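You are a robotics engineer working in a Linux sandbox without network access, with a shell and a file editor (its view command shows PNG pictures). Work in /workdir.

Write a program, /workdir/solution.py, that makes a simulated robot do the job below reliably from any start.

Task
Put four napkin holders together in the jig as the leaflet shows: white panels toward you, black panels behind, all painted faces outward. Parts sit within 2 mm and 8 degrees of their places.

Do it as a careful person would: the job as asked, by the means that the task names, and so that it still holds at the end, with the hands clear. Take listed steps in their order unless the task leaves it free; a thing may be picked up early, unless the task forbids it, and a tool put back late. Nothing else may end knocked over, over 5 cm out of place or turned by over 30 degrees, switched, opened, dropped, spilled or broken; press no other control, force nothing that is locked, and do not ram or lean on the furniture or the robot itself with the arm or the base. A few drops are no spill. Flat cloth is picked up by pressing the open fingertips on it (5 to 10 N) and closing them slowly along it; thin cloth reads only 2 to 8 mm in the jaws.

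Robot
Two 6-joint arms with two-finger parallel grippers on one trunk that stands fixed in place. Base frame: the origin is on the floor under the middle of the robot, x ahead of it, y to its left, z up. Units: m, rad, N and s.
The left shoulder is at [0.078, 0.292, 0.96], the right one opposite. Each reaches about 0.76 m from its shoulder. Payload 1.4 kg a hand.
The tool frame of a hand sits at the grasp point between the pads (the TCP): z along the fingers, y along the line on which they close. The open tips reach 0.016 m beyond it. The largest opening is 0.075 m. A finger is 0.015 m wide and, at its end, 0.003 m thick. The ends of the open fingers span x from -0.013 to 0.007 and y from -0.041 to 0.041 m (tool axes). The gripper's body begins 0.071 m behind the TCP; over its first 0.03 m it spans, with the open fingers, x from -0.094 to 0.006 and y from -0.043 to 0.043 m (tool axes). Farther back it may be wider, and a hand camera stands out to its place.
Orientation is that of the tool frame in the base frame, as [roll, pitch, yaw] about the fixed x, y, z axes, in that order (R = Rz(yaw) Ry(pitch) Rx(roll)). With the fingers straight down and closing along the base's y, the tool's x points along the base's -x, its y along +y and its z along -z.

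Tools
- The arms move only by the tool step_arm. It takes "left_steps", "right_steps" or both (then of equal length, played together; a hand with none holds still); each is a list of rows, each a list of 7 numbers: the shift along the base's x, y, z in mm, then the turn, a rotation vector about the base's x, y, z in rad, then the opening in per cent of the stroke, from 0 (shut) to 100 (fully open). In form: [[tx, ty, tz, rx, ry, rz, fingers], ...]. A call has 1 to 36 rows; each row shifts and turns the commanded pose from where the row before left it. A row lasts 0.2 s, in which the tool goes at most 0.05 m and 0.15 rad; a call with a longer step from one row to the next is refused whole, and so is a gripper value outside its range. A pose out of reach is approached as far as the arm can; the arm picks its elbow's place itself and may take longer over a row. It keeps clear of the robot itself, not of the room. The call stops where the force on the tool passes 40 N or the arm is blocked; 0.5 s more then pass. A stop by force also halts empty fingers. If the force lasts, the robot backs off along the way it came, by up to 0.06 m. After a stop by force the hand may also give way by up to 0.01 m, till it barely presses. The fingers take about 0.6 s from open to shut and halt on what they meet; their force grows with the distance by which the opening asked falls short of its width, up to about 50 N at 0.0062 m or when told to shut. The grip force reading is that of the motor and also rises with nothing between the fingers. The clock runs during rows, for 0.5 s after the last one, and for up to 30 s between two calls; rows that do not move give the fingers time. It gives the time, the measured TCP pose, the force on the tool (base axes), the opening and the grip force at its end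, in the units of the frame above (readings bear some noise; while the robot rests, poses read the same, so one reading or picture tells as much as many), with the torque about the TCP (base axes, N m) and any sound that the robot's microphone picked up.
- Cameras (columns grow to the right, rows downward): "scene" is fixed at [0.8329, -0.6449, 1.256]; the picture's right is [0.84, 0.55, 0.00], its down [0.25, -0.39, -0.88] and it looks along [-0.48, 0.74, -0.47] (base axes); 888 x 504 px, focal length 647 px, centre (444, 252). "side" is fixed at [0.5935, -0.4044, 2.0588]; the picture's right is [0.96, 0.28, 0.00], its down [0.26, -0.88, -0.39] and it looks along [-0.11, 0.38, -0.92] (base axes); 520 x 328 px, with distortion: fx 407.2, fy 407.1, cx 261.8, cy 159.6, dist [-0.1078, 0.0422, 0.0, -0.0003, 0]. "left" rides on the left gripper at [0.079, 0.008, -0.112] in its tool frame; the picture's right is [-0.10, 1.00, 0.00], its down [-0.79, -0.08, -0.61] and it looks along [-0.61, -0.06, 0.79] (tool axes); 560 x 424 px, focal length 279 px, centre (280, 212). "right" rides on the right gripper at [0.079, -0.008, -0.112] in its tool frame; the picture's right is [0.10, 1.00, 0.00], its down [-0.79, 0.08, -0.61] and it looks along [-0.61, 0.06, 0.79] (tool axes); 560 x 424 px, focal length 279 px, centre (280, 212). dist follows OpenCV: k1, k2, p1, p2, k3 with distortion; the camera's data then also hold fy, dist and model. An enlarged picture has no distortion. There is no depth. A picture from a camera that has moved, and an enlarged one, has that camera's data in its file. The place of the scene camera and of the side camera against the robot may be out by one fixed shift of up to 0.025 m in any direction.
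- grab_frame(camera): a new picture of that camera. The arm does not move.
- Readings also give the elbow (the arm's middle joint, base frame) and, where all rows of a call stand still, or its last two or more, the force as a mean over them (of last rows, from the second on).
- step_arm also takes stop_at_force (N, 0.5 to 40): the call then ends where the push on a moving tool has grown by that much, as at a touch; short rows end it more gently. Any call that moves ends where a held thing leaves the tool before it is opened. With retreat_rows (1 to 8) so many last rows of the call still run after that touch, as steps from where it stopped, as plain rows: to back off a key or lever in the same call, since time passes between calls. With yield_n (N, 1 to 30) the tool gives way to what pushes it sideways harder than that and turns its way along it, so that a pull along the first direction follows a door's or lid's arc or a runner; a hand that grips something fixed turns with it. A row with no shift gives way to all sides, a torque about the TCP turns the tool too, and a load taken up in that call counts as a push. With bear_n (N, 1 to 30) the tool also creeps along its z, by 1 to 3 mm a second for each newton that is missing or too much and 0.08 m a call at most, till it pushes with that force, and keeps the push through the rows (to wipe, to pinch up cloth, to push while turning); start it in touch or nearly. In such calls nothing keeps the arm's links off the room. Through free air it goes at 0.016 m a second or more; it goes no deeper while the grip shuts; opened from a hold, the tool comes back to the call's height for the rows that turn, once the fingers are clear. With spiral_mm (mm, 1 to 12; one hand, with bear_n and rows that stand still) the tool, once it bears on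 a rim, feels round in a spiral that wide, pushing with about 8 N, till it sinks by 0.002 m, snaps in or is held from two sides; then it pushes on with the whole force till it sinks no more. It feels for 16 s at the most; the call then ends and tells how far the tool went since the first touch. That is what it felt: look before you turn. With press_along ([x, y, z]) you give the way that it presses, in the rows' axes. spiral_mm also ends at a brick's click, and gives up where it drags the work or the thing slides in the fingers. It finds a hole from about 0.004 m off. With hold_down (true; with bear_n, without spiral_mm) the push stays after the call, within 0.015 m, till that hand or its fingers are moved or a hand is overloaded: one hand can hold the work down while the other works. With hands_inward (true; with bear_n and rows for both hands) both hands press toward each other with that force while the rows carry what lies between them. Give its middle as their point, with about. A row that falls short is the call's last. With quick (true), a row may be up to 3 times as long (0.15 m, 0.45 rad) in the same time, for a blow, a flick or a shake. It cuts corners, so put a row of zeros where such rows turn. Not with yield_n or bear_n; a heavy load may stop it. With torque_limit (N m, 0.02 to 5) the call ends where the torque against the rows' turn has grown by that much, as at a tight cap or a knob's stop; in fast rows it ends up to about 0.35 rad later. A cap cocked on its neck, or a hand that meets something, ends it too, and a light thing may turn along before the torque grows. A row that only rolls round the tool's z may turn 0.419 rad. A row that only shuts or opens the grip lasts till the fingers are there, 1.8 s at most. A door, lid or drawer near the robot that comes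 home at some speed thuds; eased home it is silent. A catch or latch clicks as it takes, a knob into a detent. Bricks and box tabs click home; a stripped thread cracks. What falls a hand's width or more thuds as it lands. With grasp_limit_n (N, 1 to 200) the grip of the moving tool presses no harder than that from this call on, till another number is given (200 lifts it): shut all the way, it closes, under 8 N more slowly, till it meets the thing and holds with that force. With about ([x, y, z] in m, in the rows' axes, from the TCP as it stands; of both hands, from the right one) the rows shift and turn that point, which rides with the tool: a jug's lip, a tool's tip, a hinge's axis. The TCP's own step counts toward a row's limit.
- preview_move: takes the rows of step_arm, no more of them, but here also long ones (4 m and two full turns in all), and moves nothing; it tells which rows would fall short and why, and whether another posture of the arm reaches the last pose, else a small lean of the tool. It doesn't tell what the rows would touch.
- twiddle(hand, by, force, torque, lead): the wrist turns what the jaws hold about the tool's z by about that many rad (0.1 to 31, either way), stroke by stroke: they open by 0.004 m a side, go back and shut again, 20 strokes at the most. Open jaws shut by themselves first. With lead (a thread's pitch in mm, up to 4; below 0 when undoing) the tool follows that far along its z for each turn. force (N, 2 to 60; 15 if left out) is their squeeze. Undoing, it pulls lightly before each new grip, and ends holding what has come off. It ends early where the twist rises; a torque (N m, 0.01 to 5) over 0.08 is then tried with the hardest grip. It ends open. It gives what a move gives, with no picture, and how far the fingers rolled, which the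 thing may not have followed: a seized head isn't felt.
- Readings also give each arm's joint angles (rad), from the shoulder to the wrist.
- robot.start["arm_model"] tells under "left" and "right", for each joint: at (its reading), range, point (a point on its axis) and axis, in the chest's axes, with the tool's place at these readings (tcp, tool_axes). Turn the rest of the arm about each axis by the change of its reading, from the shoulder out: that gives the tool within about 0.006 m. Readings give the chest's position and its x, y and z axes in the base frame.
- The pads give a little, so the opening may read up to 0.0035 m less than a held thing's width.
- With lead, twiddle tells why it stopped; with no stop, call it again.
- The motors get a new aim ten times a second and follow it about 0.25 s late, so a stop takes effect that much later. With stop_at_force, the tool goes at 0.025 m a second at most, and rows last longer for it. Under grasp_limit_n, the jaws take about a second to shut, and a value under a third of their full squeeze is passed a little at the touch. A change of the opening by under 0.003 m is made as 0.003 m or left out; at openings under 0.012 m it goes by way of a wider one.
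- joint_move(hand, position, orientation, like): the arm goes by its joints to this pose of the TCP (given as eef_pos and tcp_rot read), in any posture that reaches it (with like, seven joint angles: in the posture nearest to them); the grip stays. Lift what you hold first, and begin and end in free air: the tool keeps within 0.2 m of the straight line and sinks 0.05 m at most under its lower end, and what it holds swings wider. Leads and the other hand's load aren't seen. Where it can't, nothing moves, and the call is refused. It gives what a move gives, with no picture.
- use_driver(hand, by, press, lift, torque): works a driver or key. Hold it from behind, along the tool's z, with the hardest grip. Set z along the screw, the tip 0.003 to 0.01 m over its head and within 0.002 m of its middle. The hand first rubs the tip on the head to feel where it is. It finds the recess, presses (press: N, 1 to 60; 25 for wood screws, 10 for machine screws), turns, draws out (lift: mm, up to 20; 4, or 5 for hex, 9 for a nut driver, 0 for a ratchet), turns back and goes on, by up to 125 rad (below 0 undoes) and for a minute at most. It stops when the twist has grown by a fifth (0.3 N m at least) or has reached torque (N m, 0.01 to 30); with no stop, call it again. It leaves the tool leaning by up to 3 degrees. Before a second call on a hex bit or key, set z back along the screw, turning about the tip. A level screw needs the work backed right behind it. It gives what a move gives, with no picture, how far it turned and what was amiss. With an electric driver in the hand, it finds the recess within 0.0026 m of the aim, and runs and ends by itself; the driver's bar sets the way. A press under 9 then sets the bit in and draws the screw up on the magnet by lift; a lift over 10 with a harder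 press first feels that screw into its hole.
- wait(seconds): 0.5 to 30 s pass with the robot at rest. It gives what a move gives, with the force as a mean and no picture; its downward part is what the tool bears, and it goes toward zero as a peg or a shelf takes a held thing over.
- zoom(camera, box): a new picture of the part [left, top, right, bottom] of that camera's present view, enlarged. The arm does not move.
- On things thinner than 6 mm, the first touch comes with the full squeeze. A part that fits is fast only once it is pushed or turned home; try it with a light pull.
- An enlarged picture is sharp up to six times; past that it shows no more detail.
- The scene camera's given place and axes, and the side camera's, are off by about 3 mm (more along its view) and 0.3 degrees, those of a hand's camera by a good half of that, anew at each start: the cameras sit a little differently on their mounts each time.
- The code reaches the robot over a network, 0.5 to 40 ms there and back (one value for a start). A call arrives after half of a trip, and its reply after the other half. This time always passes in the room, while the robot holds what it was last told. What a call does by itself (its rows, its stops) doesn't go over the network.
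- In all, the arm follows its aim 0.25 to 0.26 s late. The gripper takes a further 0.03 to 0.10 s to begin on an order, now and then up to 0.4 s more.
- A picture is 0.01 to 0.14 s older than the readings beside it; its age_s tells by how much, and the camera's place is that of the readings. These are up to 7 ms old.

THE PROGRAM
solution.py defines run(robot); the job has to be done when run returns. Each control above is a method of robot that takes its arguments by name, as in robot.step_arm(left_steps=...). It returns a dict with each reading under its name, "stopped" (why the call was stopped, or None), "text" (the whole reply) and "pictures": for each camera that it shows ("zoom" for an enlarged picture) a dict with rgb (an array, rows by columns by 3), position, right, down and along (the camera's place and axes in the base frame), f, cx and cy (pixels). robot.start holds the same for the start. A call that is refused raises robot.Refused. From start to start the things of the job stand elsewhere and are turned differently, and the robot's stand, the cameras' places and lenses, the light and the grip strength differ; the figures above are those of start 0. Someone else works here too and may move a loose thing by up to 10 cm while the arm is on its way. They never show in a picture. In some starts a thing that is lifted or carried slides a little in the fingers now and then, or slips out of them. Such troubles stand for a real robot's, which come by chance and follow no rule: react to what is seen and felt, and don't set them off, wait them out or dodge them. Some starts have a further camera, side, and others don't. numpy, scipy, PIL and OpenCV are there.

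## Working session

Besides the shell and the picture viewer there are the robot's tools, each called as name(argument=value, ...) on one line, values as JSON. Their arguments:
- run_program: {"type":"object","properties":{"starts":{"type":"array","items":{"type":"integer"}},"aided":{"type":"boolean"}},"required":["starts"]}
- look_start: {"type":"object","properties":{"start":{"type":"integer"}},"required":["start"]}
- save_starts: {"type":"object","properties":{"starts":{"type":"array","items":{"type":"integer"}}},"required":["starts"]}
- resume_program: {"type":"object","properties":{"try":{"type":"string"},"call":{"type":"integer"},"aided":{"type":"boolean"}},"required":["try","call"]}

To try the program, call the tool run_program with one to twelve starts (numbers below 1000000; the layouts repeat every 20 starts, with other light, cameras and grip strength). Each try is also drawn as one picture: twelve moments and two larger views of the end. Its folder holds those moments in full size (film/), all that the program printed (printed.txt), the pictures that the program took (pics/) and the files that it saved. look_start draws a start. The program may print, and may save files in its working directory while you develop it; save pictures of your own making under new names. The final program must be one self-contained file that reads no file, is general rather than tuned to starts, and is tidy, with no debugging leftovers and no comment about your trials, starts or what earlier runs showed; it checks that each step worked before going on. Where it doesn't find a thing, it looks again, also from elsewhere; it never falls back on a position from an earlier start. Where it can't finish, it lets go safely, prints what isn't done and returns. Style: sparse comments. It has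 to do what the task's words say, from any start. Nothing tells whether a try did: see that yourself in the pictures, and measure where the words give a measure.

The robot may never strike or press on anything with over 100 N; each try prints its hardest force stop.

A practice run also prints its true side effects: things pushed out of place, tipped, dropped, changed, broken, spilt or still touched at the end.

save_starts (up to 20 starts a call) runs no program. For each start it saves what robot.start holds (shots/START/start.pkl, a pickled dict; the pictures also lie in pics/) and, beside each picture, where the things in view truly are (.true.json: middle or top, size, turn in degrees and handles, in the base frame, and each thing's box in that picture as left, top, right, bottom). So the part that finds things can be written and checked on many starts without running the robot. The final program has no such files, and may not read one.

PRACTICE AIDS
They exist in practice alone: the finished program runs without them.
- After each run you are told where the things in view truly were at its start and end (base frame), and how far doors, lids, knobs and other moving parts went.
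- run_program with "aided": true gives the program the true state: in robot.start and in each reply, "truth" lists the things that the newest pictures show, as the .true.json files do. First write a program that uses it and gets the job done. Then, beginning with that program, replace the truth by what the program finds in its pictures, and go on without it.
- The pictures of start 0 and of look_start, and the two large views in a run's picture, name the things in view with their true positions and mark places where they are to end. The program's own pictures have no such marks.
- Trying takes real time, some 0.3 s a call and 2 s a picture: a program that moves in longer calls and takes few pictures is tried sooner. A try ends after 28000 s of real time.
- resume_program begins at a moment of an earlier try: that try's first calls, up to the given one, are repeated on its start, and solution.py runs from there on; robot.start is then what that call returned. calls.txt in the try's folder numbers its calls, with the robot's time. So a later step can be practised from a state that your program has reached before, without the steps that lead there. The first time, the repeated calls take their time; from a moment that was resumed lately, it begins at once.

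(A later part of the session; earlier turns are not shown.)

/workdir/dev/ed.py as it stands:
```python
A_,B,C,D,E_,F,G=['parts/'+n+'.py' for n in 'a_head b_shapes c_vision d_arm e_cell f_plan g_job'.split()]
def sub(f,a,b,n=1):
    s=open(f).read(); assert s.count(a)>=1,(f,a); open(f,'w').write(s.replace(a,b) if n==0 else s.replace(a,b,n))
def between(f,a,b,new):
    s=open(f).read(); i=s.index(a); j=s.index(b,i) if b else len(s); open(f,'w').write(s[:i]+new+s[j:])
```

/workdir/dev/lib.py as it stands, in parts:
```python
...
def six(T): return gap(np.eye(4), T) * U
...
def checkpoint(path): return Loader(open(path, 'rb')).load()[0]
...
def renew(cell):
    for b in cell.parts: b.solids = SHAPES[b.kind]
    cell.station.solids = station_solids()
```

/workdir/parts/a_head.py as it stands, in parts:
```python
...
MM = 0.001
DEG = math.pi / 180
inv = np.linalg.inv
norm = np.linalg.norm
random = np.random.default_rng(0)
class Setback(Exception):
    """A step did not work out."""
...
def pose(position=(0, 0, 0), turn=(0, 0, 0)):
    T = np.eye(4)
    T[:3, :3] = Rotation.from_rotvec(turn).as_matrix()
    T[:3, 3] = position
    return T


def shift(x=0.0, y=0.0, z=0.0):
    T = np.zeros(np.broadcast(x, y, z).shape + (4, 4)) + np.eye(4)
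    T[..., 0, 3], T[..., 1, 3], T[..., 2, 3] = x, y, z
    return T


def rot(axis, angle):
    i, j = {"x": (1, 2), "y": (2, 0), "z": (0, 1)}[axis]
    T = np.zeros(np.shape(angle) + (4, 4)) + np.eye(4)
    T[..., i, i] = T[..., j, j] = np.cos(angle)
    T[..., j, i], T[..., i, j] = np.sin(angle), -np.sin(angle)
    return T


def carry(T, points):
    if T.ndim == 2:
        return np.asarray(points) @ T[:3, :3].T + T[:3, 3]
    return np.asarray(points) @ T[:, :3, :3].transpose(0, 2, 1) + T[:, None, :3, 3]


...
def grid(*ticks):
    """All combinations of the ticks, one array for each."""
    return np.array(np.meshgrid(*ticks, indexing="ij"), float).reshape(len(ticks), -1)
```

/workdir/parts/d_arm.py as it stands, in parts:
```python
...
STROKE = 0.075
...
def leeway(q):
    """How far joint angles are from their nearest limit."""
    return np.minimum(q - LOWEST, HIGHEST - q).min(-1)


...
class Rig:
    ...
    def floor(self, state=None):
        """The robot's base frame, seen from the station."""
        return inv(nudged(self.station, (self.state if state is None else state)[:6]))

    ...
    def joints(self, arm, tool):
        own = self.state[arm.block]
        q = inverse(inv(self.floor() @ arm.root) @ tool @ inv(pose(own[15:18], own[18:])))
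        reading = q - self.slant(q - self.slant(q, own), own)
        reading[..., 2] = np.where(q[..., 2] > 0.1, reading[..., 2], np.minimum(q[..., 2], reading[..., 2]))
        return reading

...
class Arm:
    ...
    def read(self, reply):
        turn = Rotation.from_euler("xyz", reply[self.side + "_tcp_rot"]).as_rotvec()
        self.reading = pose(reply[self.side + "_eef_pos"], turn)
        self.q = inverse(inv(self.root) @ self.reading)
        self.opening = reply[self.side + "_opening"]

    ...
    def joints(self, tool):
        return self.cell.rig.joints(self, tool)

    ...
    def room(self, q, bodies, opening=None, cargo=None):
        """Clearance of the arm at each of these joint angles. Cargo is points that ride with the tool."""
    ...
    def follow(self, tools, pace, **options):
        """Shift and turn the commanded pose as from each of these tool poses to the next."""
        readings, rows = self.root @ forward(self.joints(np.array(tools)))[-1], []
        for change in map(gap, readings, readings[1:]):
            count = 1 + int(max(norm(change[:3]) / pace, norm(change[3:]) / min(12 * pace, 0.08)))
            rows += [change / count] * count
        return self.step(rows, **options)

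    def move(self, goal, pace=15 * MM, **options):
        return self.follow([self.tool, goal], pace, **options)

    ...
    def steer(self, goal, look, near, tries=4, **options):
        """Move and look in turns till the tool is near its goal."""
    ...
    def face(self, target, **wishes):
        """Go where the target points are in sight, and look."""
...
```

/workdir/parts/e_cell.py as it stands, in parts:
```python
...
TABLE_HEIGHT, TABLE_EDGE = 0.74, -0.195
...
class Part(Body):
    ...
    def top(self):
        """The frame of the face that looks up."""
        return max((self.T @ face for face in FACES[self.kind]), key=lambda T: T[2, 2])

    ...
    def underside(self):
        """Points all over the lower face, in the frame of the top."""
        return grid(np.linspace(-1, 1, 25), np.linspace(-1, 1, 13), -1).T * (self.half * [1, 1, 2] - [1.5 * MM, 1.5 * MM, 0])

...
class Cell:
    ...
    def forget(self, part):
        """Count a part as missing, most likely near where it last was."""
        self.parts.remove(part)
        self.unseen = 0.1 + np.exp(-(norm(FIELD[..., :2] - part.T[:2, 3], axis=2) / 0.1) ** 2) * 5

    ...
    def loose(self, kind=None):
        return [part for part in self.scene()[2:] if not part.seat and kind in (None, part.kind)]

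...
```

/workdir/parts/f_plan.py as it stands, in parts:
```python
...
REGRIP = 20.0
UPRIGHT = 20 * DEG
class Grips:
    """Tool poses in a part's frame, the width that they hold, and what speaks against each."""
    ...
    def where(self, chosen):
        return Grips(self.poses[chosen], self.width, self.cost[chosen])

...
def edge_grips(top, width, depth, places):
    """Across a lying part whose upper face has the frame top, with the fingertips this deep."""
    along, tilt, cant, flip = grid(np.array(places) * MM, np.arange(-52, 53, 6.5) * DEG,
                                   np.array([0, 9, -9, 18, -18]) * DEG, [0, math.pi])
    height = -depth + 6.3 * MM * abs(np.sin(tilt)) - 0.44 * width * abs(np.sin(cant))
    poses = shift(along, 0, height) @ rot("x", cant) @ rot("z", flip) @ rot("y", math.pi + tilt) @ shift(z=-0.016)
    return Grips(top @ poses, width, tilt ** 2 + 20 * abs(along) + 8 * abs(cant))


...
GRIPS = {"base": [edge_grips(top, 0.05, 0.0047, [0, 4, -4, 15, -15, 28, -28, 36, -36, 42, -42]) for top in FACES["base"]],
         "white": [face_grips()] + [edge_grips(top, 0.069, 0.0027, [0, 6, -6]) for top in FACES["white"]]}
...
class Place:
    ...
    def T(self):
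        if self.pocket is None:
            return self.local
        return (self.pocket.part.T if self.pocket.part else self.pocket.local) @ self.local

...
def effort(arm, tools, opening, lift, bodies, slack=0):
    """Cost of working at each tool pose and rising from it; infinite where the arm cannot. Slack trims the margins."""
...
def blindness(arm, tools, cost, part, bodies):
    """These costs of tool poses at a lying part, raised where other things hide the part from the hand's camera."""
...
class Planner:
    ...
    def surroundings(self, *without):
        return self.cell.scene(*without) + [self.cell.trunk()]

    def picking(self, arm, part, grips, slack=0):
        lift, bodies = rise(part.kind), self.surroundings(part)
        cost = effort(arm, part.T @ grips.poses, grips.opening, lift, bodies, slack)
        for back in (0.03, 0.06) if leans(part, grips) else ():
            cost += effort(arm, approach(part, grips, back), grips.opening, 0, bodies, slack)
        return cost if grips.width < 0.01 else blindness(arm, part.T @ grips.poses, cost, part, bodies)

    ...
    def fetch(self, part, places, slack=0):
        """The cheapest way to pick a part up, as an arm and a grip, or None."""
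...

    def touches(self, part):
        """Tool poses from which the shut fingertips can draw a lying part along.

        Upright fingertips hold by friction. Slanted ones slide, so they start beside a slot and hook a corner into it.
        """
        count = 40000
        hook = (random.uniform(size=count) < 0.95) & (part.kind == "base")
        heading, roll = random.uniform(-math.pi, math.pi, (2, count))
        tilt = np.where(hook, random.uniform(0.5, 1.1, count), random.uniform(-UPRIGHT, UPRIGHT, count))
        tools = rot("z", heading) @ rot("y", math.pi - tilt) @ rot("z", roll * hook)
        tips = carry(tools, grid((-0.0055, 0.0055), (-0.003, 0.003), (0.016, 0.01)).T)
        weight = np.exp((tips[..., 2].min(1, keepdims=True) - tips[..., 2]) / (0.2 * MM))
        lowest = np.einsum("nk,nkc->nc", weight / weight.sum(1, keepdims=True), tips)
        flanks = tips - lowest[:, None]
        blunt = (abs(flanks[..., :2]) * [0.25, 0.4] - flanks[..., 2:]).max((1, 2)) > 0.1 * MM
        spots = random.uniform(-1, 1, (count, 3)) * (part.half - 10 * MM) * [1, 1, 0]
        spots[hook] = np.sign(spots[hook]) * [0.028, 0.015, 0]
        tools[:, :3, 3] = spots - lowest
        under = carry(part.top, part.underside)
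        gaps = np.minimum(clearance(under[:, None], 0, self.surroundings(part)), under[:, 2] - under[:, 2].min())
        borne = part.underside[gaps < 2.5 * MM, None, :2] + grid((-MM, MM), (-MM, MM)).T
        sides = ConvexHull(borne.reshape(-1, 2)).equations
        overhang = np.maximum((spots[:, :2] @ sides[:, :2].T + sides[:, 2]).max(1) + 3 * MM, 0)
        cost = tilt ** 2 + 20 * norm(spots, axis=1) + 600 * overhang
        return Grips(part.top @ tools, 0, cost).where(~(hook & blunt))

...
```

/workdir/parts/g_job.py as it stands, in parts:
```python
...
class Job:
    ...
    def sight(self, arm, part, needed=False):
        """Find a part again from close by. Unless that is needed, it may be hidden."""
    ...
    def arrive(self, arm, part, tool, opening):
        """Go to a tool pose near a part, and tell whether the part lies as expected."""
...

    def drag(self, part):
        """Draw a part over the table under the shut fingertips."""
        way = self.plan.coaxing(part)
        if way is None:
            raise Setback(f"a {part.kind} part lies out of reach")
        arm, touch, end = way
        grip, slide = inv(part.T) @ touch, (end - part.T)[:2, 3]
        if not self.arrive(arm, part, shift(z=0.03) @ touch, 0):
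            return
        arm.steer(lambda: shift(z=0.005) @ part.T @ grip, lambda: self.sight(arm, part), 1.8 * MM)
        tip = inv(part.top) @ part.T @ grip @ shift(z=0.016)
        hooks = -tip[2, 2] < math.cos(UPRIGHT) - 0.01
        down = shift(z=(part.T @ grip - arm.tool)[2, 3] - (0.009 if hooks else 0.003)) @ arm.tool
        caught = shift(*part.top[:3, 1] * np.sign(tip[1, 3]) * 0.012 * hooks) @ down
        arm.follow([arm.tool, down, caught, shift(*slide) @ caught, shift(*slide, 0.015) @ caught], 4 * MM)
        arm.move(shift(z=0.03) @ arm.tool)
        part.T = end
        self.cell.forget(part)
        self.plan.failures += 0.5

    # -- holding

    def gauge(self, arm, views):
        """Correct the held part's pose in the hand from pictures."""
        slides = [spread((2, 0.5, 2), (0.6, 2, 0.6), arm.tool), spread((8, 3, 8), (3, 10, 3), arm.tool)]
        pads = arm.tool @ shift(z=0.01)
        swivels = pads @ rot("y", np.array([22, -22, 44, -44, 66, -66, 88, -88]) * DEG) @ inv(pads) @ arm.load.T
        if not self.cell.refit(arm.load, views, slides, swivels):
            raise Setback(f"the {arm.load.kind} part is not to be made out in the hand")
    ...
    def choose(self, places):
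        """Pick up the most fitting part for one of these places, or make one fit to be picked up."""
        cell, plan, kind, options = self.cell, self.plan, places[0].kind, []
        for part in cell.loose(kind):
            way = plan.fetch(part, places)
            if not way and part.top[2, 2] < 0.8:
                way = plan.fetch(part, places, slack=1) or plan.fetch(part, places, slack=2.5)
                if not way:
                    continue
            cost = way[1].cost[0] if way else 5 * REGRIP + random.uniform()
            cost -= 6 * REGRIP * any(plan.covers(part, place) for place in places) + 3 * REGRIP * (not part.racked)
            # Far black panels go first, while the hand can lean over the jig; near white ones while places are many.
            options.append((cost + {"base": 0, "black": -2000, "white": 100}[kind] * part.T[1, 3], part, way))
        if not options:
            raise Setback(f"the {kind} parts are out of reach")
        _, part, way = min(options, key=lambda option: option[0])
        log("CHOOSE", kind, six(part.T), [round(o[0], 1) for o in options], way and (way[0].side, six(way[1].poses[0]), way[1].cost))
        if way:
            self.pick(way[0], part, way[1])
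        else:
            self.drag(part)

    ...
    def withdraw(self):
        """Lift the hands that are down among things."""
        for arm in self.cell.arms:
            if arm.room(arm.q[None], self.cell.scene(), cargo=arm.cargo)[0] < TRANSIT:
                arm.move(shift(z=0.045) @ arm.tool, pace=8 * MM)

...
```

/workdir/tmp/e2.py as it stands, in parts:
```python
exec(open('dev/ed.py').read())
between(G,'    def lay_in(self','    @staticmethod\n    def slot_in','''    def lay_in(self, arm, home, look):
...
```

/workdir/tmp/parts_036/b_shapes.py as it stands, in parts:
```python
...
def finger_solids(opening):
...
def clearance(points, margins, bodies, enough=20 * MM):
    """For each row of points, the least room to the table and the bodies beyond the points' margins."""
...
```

```bash
cd /workdir && cp -r parts tmp/parts_039 && cat > /tmp/e4.py <<'EOF'
exec(open('dev/ed.py').read())
sub(F,'np.array([0, 9, -9, 18, -18]) * DEG','np.array([0, 9, -9]) * DEG')
between(F,'    def touches(self, part):',None,'''    def draws(self, part):
        """Tool poses from which the shut fingertips can draw a lying part along by its face.

        Upright fingertips hold by friction. Slanted ones slide, so they start beside a slot and hook a corner into it.
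        """
        count = 40000
        hook = (random.uniform(size=count) < 0.95) & (part.kind == "base")
        heading, roll = random.uniform(-math.pi, math.pi, (2, count))
        tilt = np.where(hook, random.uniform(0.5, 1.1, count), random.uniform(-UPRIGHT, UPRIGHT, count))
        tools = rot("z", heading) @ rot("y", math.pi - tilt) @ rot("z", roll * hook)
        tips = carry(tools, grid((-0.0055, 0.0055), (-0.003, 0.003), (0.016, 0.01)).T)
        weight = np.exp((tips[..., 2].min(1, keepdims=True) - tips[..., 2]) / (0.2 * MM))
        lowest = np.einsum("nk,nkc->nc", weight / weight.sum(1, keepdims=True), tips)
        flanks = tips - lowest[:, None]
        blunt = (abs(flanks[..., :2]) * [0.25, 0.4] - flanks[..., 2:]).max((1, 2)) > 0.1 * MM
        spots = random.uniform(-1, 1, (count, 3)) * (part.half - 10 * MM) * [1, 1, 0]
        spots[hook] = np.sign(spots[hook]) * [0.028, 0.015, 0]
        tools[:, :3, 3] = spots - lowest
        under = carry(part.top, part.underside)
        gaps = np.minimum(clearance(under[:, None], 0, self.surroundings(part)), under[:, 2] - under[:, 2].min())
        borne = part.underside[gaps < 2.5 * MM, None, :2] + grid((-MM, MM), (-MM, MM)).T
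        sides = ConvexHull(borne.reshape(-1, 2)).equations
        overhang = np.maximum((spots[:, :2] @ sides[:, :2].T + sides[:, 2]).max(1) + 3 * MM, 0)
        cost = tilt ** 2 + 20 * norm(spots, axis=1) + 600 * overhang
        return Grips(shift(z=0.002) @ part.top @ tools, 0, cost).where(~(hook & blunt))

    @staticmethod
    def shoves(part):
        """For each upright side of a part, the way into it and tool poses from which the shut fingertips push it."""
        count, middle = 20000, part.top @ shift(z=-part.half[2])
        heading, tilt, roll = random.uniform((-math.pi, 0, -math.pi), (math.pi, 1.1, math.pi), (count, 3)).T
        tools = rot("z", heading) @ rot("y", math.pi - tilt) @ rot("z", roll)
        ends = carry(tools, np.vstack([solid.corners for solid in finger_solids(0)[::3]]))
        for side in np.vstack([np.eye(3), -np.eye(3)]):
            way = -middle[:3, :3] @ side * [1, 1, 0]
            if norm(way) > 0.7:
                way /= norm(way)
                # Fingers that overhang their tips would ride up on the part.
                front = ends[np.arange(count), (ends @ (way - [0, 0, 0.4])).argmax(1)]
                steep = front[:, 2] < ends[..., 2].min(1) + 3 * MM
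                aside = random.uniform(-0.6, 0.6, (count, 3)) * (1 - abs(side)) * part.half * [1, 1, 0]
                depth = random.uniform(0.5 * MM, 5 * MM, count)
                tools[:, :3, 3] = carry(middle, side * part.half + aside) - 0.006 * way - front - np.outer(depth, [0, 0, 1])
                yield way, Grips(tools, 0, tilt ** 2 + 60 * norm(aside, axis=1) - 400 * depth).where(steep)

    def slides(self, part, ways, lengths):
        """Poses to which a part can be slid: down on the table or in a tray, or still on what bears it."""
        bodies, level = self.surroundings(part), shift(z=2 * part.half[2] - part.top[2, 3]) @ part.level()
        outline = carry(part.T, part.skin) + [0, 0, 1.5 * MM]
        least = np.clip(clearance(outline[None], 0, bodies)[0] - 1 * MM, -2 * MM, 0)
        for way, length in itertools.product(ways, lengths):
            slide = way * length
            swept = outline + np.linspace(0, slide, 20)[:, None]
            if clearance(swept, 0, bodies).min() < least or part.top[1, 3] + slide[1] < TABLE_EDGE + 0.035:
                continue
            beds = shift(*slide[:2], np.array([0, 0.003])) @ level
            flat = clearance(carry(shift(z=0.004) @ beds, part.skin), 0, bodies) > 3 * MM
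            if flat.any():
                yield beds[flat.argmax()]
            elif clearance(swept[-1:], 0, bodies)[0] < 3 * MM or part.top[2, 2] < 0.8:
                yield shift(*slide) @ part.T

    def prospect(self, part, T):
        """What it would cost to go on with a part that lay at T."""
        part, start, grips = part, part.T, GRIPS[part.kind][0]
        part.T = T
        ease = np.sort(np.concatenate([grips.cost + self.picking(arm, part, grips) for arm in self.cell.arms]))
        distance = min(norm((self.cell.rig.floor() @ arm.root - T)[:2, 3]) for arm in self.cell.arms)
        stranded = 30 + 100 * distance + 1000 * max(distance - 0.73, 0) + 20 * (part.top[2, 2] < 0.995)
        part.T = start
        return min(ease[8], stranded)

    def coaxing(self, part):
        """How to slide a part to where it can be gripped: the arm, the tool's pose at the part and the part's new pose."""
        bodies, best, least = self.surroundings(part), None, np.inf
        strokes = [(tools, [way], (0.015, 0.03, 0.045, 0.06, 0.08), [part], 0) for way, tools in self.shoves(part)]
        if part.top[2, 2] > 0.8:
            # On a face that slopes, the fingertips seldom hold.
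            strokes.append((self.draws(part), rot("z", np.arange(18) * 20 * DEG)[:, :3, 0],
                            (0.03, 0.05, 0.07, 0.1, 0.14, 0.19), [], 2 if part.top[2, 2] > 0.995 else 150))
        for (tools, ways, lengths, beside, risk), arm in itertools.product(strokes, self.cell.arms):
            tools = tools.best(np.where(leeway(arm.joints(tools.poses)) > 0, 0, np.inf), 2000)
            cost = effort(arm, tools.poses, 0, 0.03, bodies + beside)
            tools = tools.best(blindness(arm, tools.poses, cost, part, bodies), 100)
            risk *= random.uniform() ** min(self.failures / 3, 1)
            for end in self.slides(part, ways, lengths) if len(tools.poses) else ():
                slide, able = (end - part.T)[:3, 3] * [1, 1, 0], tools
                for share in np.linspace(1, 0, 2 + int(norm(slide) / 0.008))[:-1]:
                    q = arm.joints(shift(*slide * share * (1 + 0.008 / norm(slide))) @ able.poses)
                    able = able.where((leeway(q) > 0) & (arm.room(q, bodies, 0) > -0.4 * MM))
                    if not len(able.poses):
                        break
                else:
                    cost = 0.3 * able.cost[0] + 15 * norm(slide) + risk + random.uniform(0, 0.1 + self.failures)
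                    cost += self.prospect(part, end) if cost + 1 < least else np.inf
                    if cost < least:
                        best, least = (arm, able.poses[0], end, bool(beside)), cost
        return best
''')
sub(F,'part, start, grips = part, part.T, GRIPS','start, grips = part.T, GRIPS')
between(G,'    def drag(self, part):','    # -- holding','''    def drag(self, part):
        """Slide a part over the table with the shut fingertips, at its side or on its face."""
        way = self.plan.coaxing(part)
        if way is None:
            raise Setback(f"a {part.kind} part lies out of reach")
        arm, touch, end, pushes = way
        grip, slide = inv(part.T) @ touch, (end - part.T)[:2, 3]
        log("   STROKE", arm.side, "push" if pushes else "draw", six(touch), slide / MM)
        if not self.arrive(arm, part, shift(z=0.03) @ touch, 0):
            return
        for height in (0.012, 0.001) if pushes else (0.003,):
            arm.steer(lambda: shift(z=height) @ part.T @ grip, lambda: self.sight(arm, part), 1.8 * MM, stop_at_force=20)
        way = [arm.tool]
        if not pushes:
            tip = inv(part.top) @ part.T @ grip @ shift(z=0.016)
            hooks = -tip[2, 2] < math.cos(UPRIGHT) - 0.01
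            way.append(shift(z=(part.T @ grip - arm.tool)[2, 3] - (0.011 if hooks else 0.005)) @ arm.tool)
            way.append(shift(*part.top[:3, 1] * np.sign(tip[1, 3]) * 0.012 * hooks) @ way[-1])
        way.append(shift(*slide * (1 + 0.008 / norm(slide))) @ way[-1])
        arm.follow(way + [shift(z=0.015) @ way[-1]], 4 * MM, stop_at_force=25)
        arm.move(shift(z=0.03) @ arm.tool)
        part.T = end
        self.cell.forget(part)
        self.plan.failures += 0.5

''')
sub(G,'''                way = plan.fetch(part, places, slack=1) or plan.fetch(part, places, slack=2.5)
                if not way:
                    continue
            cost = way[1].cost[0] if way else 5 * REGRIP + random.uniform()
''','''                way = plan.fetch(part, places, slack=1) or plan.fetch(part, places, slack=2.5)
            if not way and part.racked:
                continue
            cost = way[1].cost[0] if way else 5 * REGRIP + random.uniform(0, 1 + 10 * plan.failures)
''')
sub(G,'''        """Lift the hands that are down among things."""
        for arm in self.cell.arms:
''','''        """Let go of what has tumbled in the jaws, and lift the hands that are down among things."""
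        for arm in self.cell.arms:
            if not arm.load and not arm.asked and arm.opening > 1.5 * MM:
                arm.grip(0.03)
''')
EOF
python3 /tmp/e4.py; cat > dev/t_push.py <<'EOF'
import sys; ARG=sys.argv[1:]; sys.argv=sys.argv[:1]
exec(open('dev/lib.py').read())
def log(*a): pass
CASES=[('039_start128',124),('039_start128',176),('039_start128',261),('039_start128',276),('039_start132',143),('039_start132',209),('039_start132',230),('039_start135',143),('039_start135',169),('039_start131',92),('039_start131',110),('039_start129',62),('039_start134',133),('031_start119',219),('031_start111',102),('035_start122',181),('035_start121',193),('034_start103',165),('034_start107',355)]
for run,k in CASES[slice(*map(int,ARG))] if ARG else CASES:
    job=checkpoint(f'runs/{run}/k{k:04d}.pkl'); cell=job.cell; renew(cell); job.plan.failures=0
    for a in cell.arms: a.barred=[]
    line=[l for l in open(f'runs/{run}/log.txt') if f' c{k} CHOOSE' in l][0]; at=np.array(line.split('[')[1].split(']')[0].split(),float)[:3]*MM
    part=min(cell.loose('base'),key=lambda p:norm(p.T[:3,3]-at)); t=time.time()
    f=job.plan.fetch(part,job.steps[0]); w=job.plan.coaxing(part)
    d=lambda T:min(norm((cell.rig.floor() @ a.root - T)[:2, 3]) for a in cell.arms)
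    print(run[4:],k,six(part.T)[:3].round(),'d%.3f'%d(part.T),'grip' if f else '-',w and (w[0].side[0],'push' if w[3] else 'draw','tip',(carry(w[1],[0,0,.016])/MM).round(),'slant %.0f'%np.degrees(np.arccos(-w[1][2,2])),'end',six(w[2])[:3].round(),'up %.2f'%w[2][2,2],'d%.3f'%d(w[2]),'value %.0f'%job.plan.prospect(part,w[2])),'%.1fs'%(time.time()-t),flush=True)
EOF
python3 dev/t_push.py | sed "s/array//g; s/'//g"
```

```text
start128 124 [342.  77.  19.] d0.711 - (r, draw, tip, ([357.,  46.,  19.]), slant 45, end, ([337.,  47.,  19.]), up 0.91, d0.683, value 118) 0.7s
start128 176 [348.  68.  17.] d0.708 - (r, draw, tip, ([360.,  43.,  19.]), slant 49, end, ([372., -70.,   8.]), up 1.00, d0.607, value 2) 1.5s
start128 261 [345.   6.  19.] d0.653 - (r, push, tip, ([374., -49.,   5.]), slant 29, end, ([340.,  20.,  19.]), up 0.97, d0.662, value 116) 2.1s
start128 276 [341.   1.  20.] d0.646 - (r, push, tip, ([365., -56.,   5.]), slant 26, end, ([337.,  15.,  20.]), up 0.96, d0.656, value 116) 2.1s
start132 143 [446. -41.  15.] d0.698 - (r, push, tip, ([386., -41.,  21.]), slant 46, end, ([476., -42.,   6.]), up 1.00, d0.719, value 102) 3.1s
start132 209 [450. -77.  15.] d0.675 - (r, push, tip, ([389., -70.,  18.]), slant 48, end, ([480., -77.,   5.]), up 1.00, d0.698, value 100) 3.2s
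start132 230 [445. -81.  15.] d0.669 - (r, push, tip, ([426., -52.,  21.]), slant 49, end, ([ 462., -105.,    6.]), up 1.00, d0.666, value 3) 4.0s
start135 143 [429. -91.  17.] d0.650 - (r, push, tip, ([373., -64.,  24.]), slant 47, end, ([ 470., -108.,    6.]), up 1.00, d0.669, value 97) 4.2s
start135 169 [ 421. -102.   15.] d0.637 - (r, push, tip, ([368., -72.,  11.]), slant 42, end, ([ 462., -121.,    6.]), up 1.00, d0.656, value 96) 3.4s
start131 92 [397.  40.  17.] d0.724 - (r, draw, tip, ([378.,  19.,  17.]), slant 44, end, ([380., -58.,  17.]), up 0.96, d0.637, value 1) 1.8s
start131 110 [-73. 124.   5.] d0.466 - (l, draw, tip, ([-67., 125.,   8.]), slant 14, end, ([-45., 134.,   6.]), up 1.00, d0.496, value 0) 10.3s
start129 62 [133.  47.  22.] d0.608 - (l, draw, tip, ([125.,  22.,  27.]), slant 35, end, ([105.,  37.,  22.]), up 1.00, d0.590, value 1) 24.2s
start134 133 [467. -17.   5.] d0.703 - (r, draw, tip, ([447., -40.,  11.]), slant 48, end, ([ 442., -155.,    6.]), up 1.00, d0.580, value 1) 3.4s
start119 219 [451.  18.  14.] d0.741 - (r, draw, tip, ([447., -10.,  21.]), slant 59, end, ([434., -80.,   9.]), up 1.00, d0.659, value 96) 0.9s
start111 102 [397.  41.  16.] d0.723 - (r, draw, tip, ([407.,  16.,  25.]), slant 48, end, ([380., -58.,  16.]), up 0.96, d0.636, value 1) 2.0s
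start122 181 [425. -71.  19.] d0.641 - (r, push, tip, ([382., -28.,  23.]), slant 42, end, ([ 469., -112.,    6.]), up 1.00, d0.647, value 95) 3.1s
start121 193 [-200.  121.    8.] d0.549 - (l, draw, tip, ([-228.,  136.,   15.]), slant 57, end, ([-340.,  121.,    6.]), up 1.00, d0.570, value 2) 6.6s
start103 165 [-188. -166.    6.] d0.294 - (l, draw, tip, ([-195., -160.,    8.]), slant 5, end, ([-160., -155.,    6.]), up 1.00, d0.320, value 0) 8.5s
start107 355 [-363.  137.    5.] d0.593 - (l, push, tip, ([-420.,  160.,    1.]), slant 24, end, ([-349.,  131.,    6.]), up 1.00, d0.594, value 89) 7.4s
```

```bash
cd /workdir && ls && ls parts dev runs | head -120 && wc -l parts/*
```

```text
dev
parts
pics
runs
shots
solution.py
start0
tmp
v
dev:
D.json
ba.py
build.sh
cal.pkl
debug.py
ed.py
ex_base.py
kcal.py
kin0.py
lay.py
lg.sh
lib.py
main_b.py
main_d.py
main_survey.py
main_t.py
main_x.py
mklay.py
mkworld.py
mock.py
mockall.sh
model0.py
mont.py
old
ov.py
rect.py
score.py
t1.py
t2.py
t_acc.py
t_bases.py
t_black.py
t_black2.py
t_cap.py
t_dims.py
t_dims2.py
t_drag.py
t_drop.py
t_err.py
t_face.py
t_far.py
t_grip.py
t_hint.py
t_meet.py
t_noview.py
t_plan.py
t_prev.py
t_prev2.py
t_push.py
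t_q.py
t_reg.py
t_rum.py
t_rum2.py
t_rum3.py
t_rum4.py
t_rum5.py
t_self.py
t_short.py
t_srch.py
t_states.py
t_station.py
t_stats.py
t_swivel.py
t_tray.py
t_verify.py
t_view.py
tips.py

parts:
a_head.py
b_shapes.py
c_vision.py
d_arm.py
e_cell.py
f_plan.py
g_job.py

runs:
031_start110
031_start111
031_start113
031_start116
031_start117
031_start119
032_start111
034_start100
034_start101
034_start103
034_start104
034_start107
034_start113
035_start120
035_start121
035_start122
035_start123
035_start124
035_start125
036_start126
036_start127
036_start128
037_start101
038_start100
039_start128
039_start129
039_start130
039_start131
039_start132
039_start133
039_start134
039_start135
    85 parts/a_head.py
   170 parts/b_shapes.py
   239 parts/c_vision.py
   360 parts/d_arm.py
   465 parts/e_cell.py
   359 parts/f_plan.py
   466 parts/g_job.py
  2144 total
```

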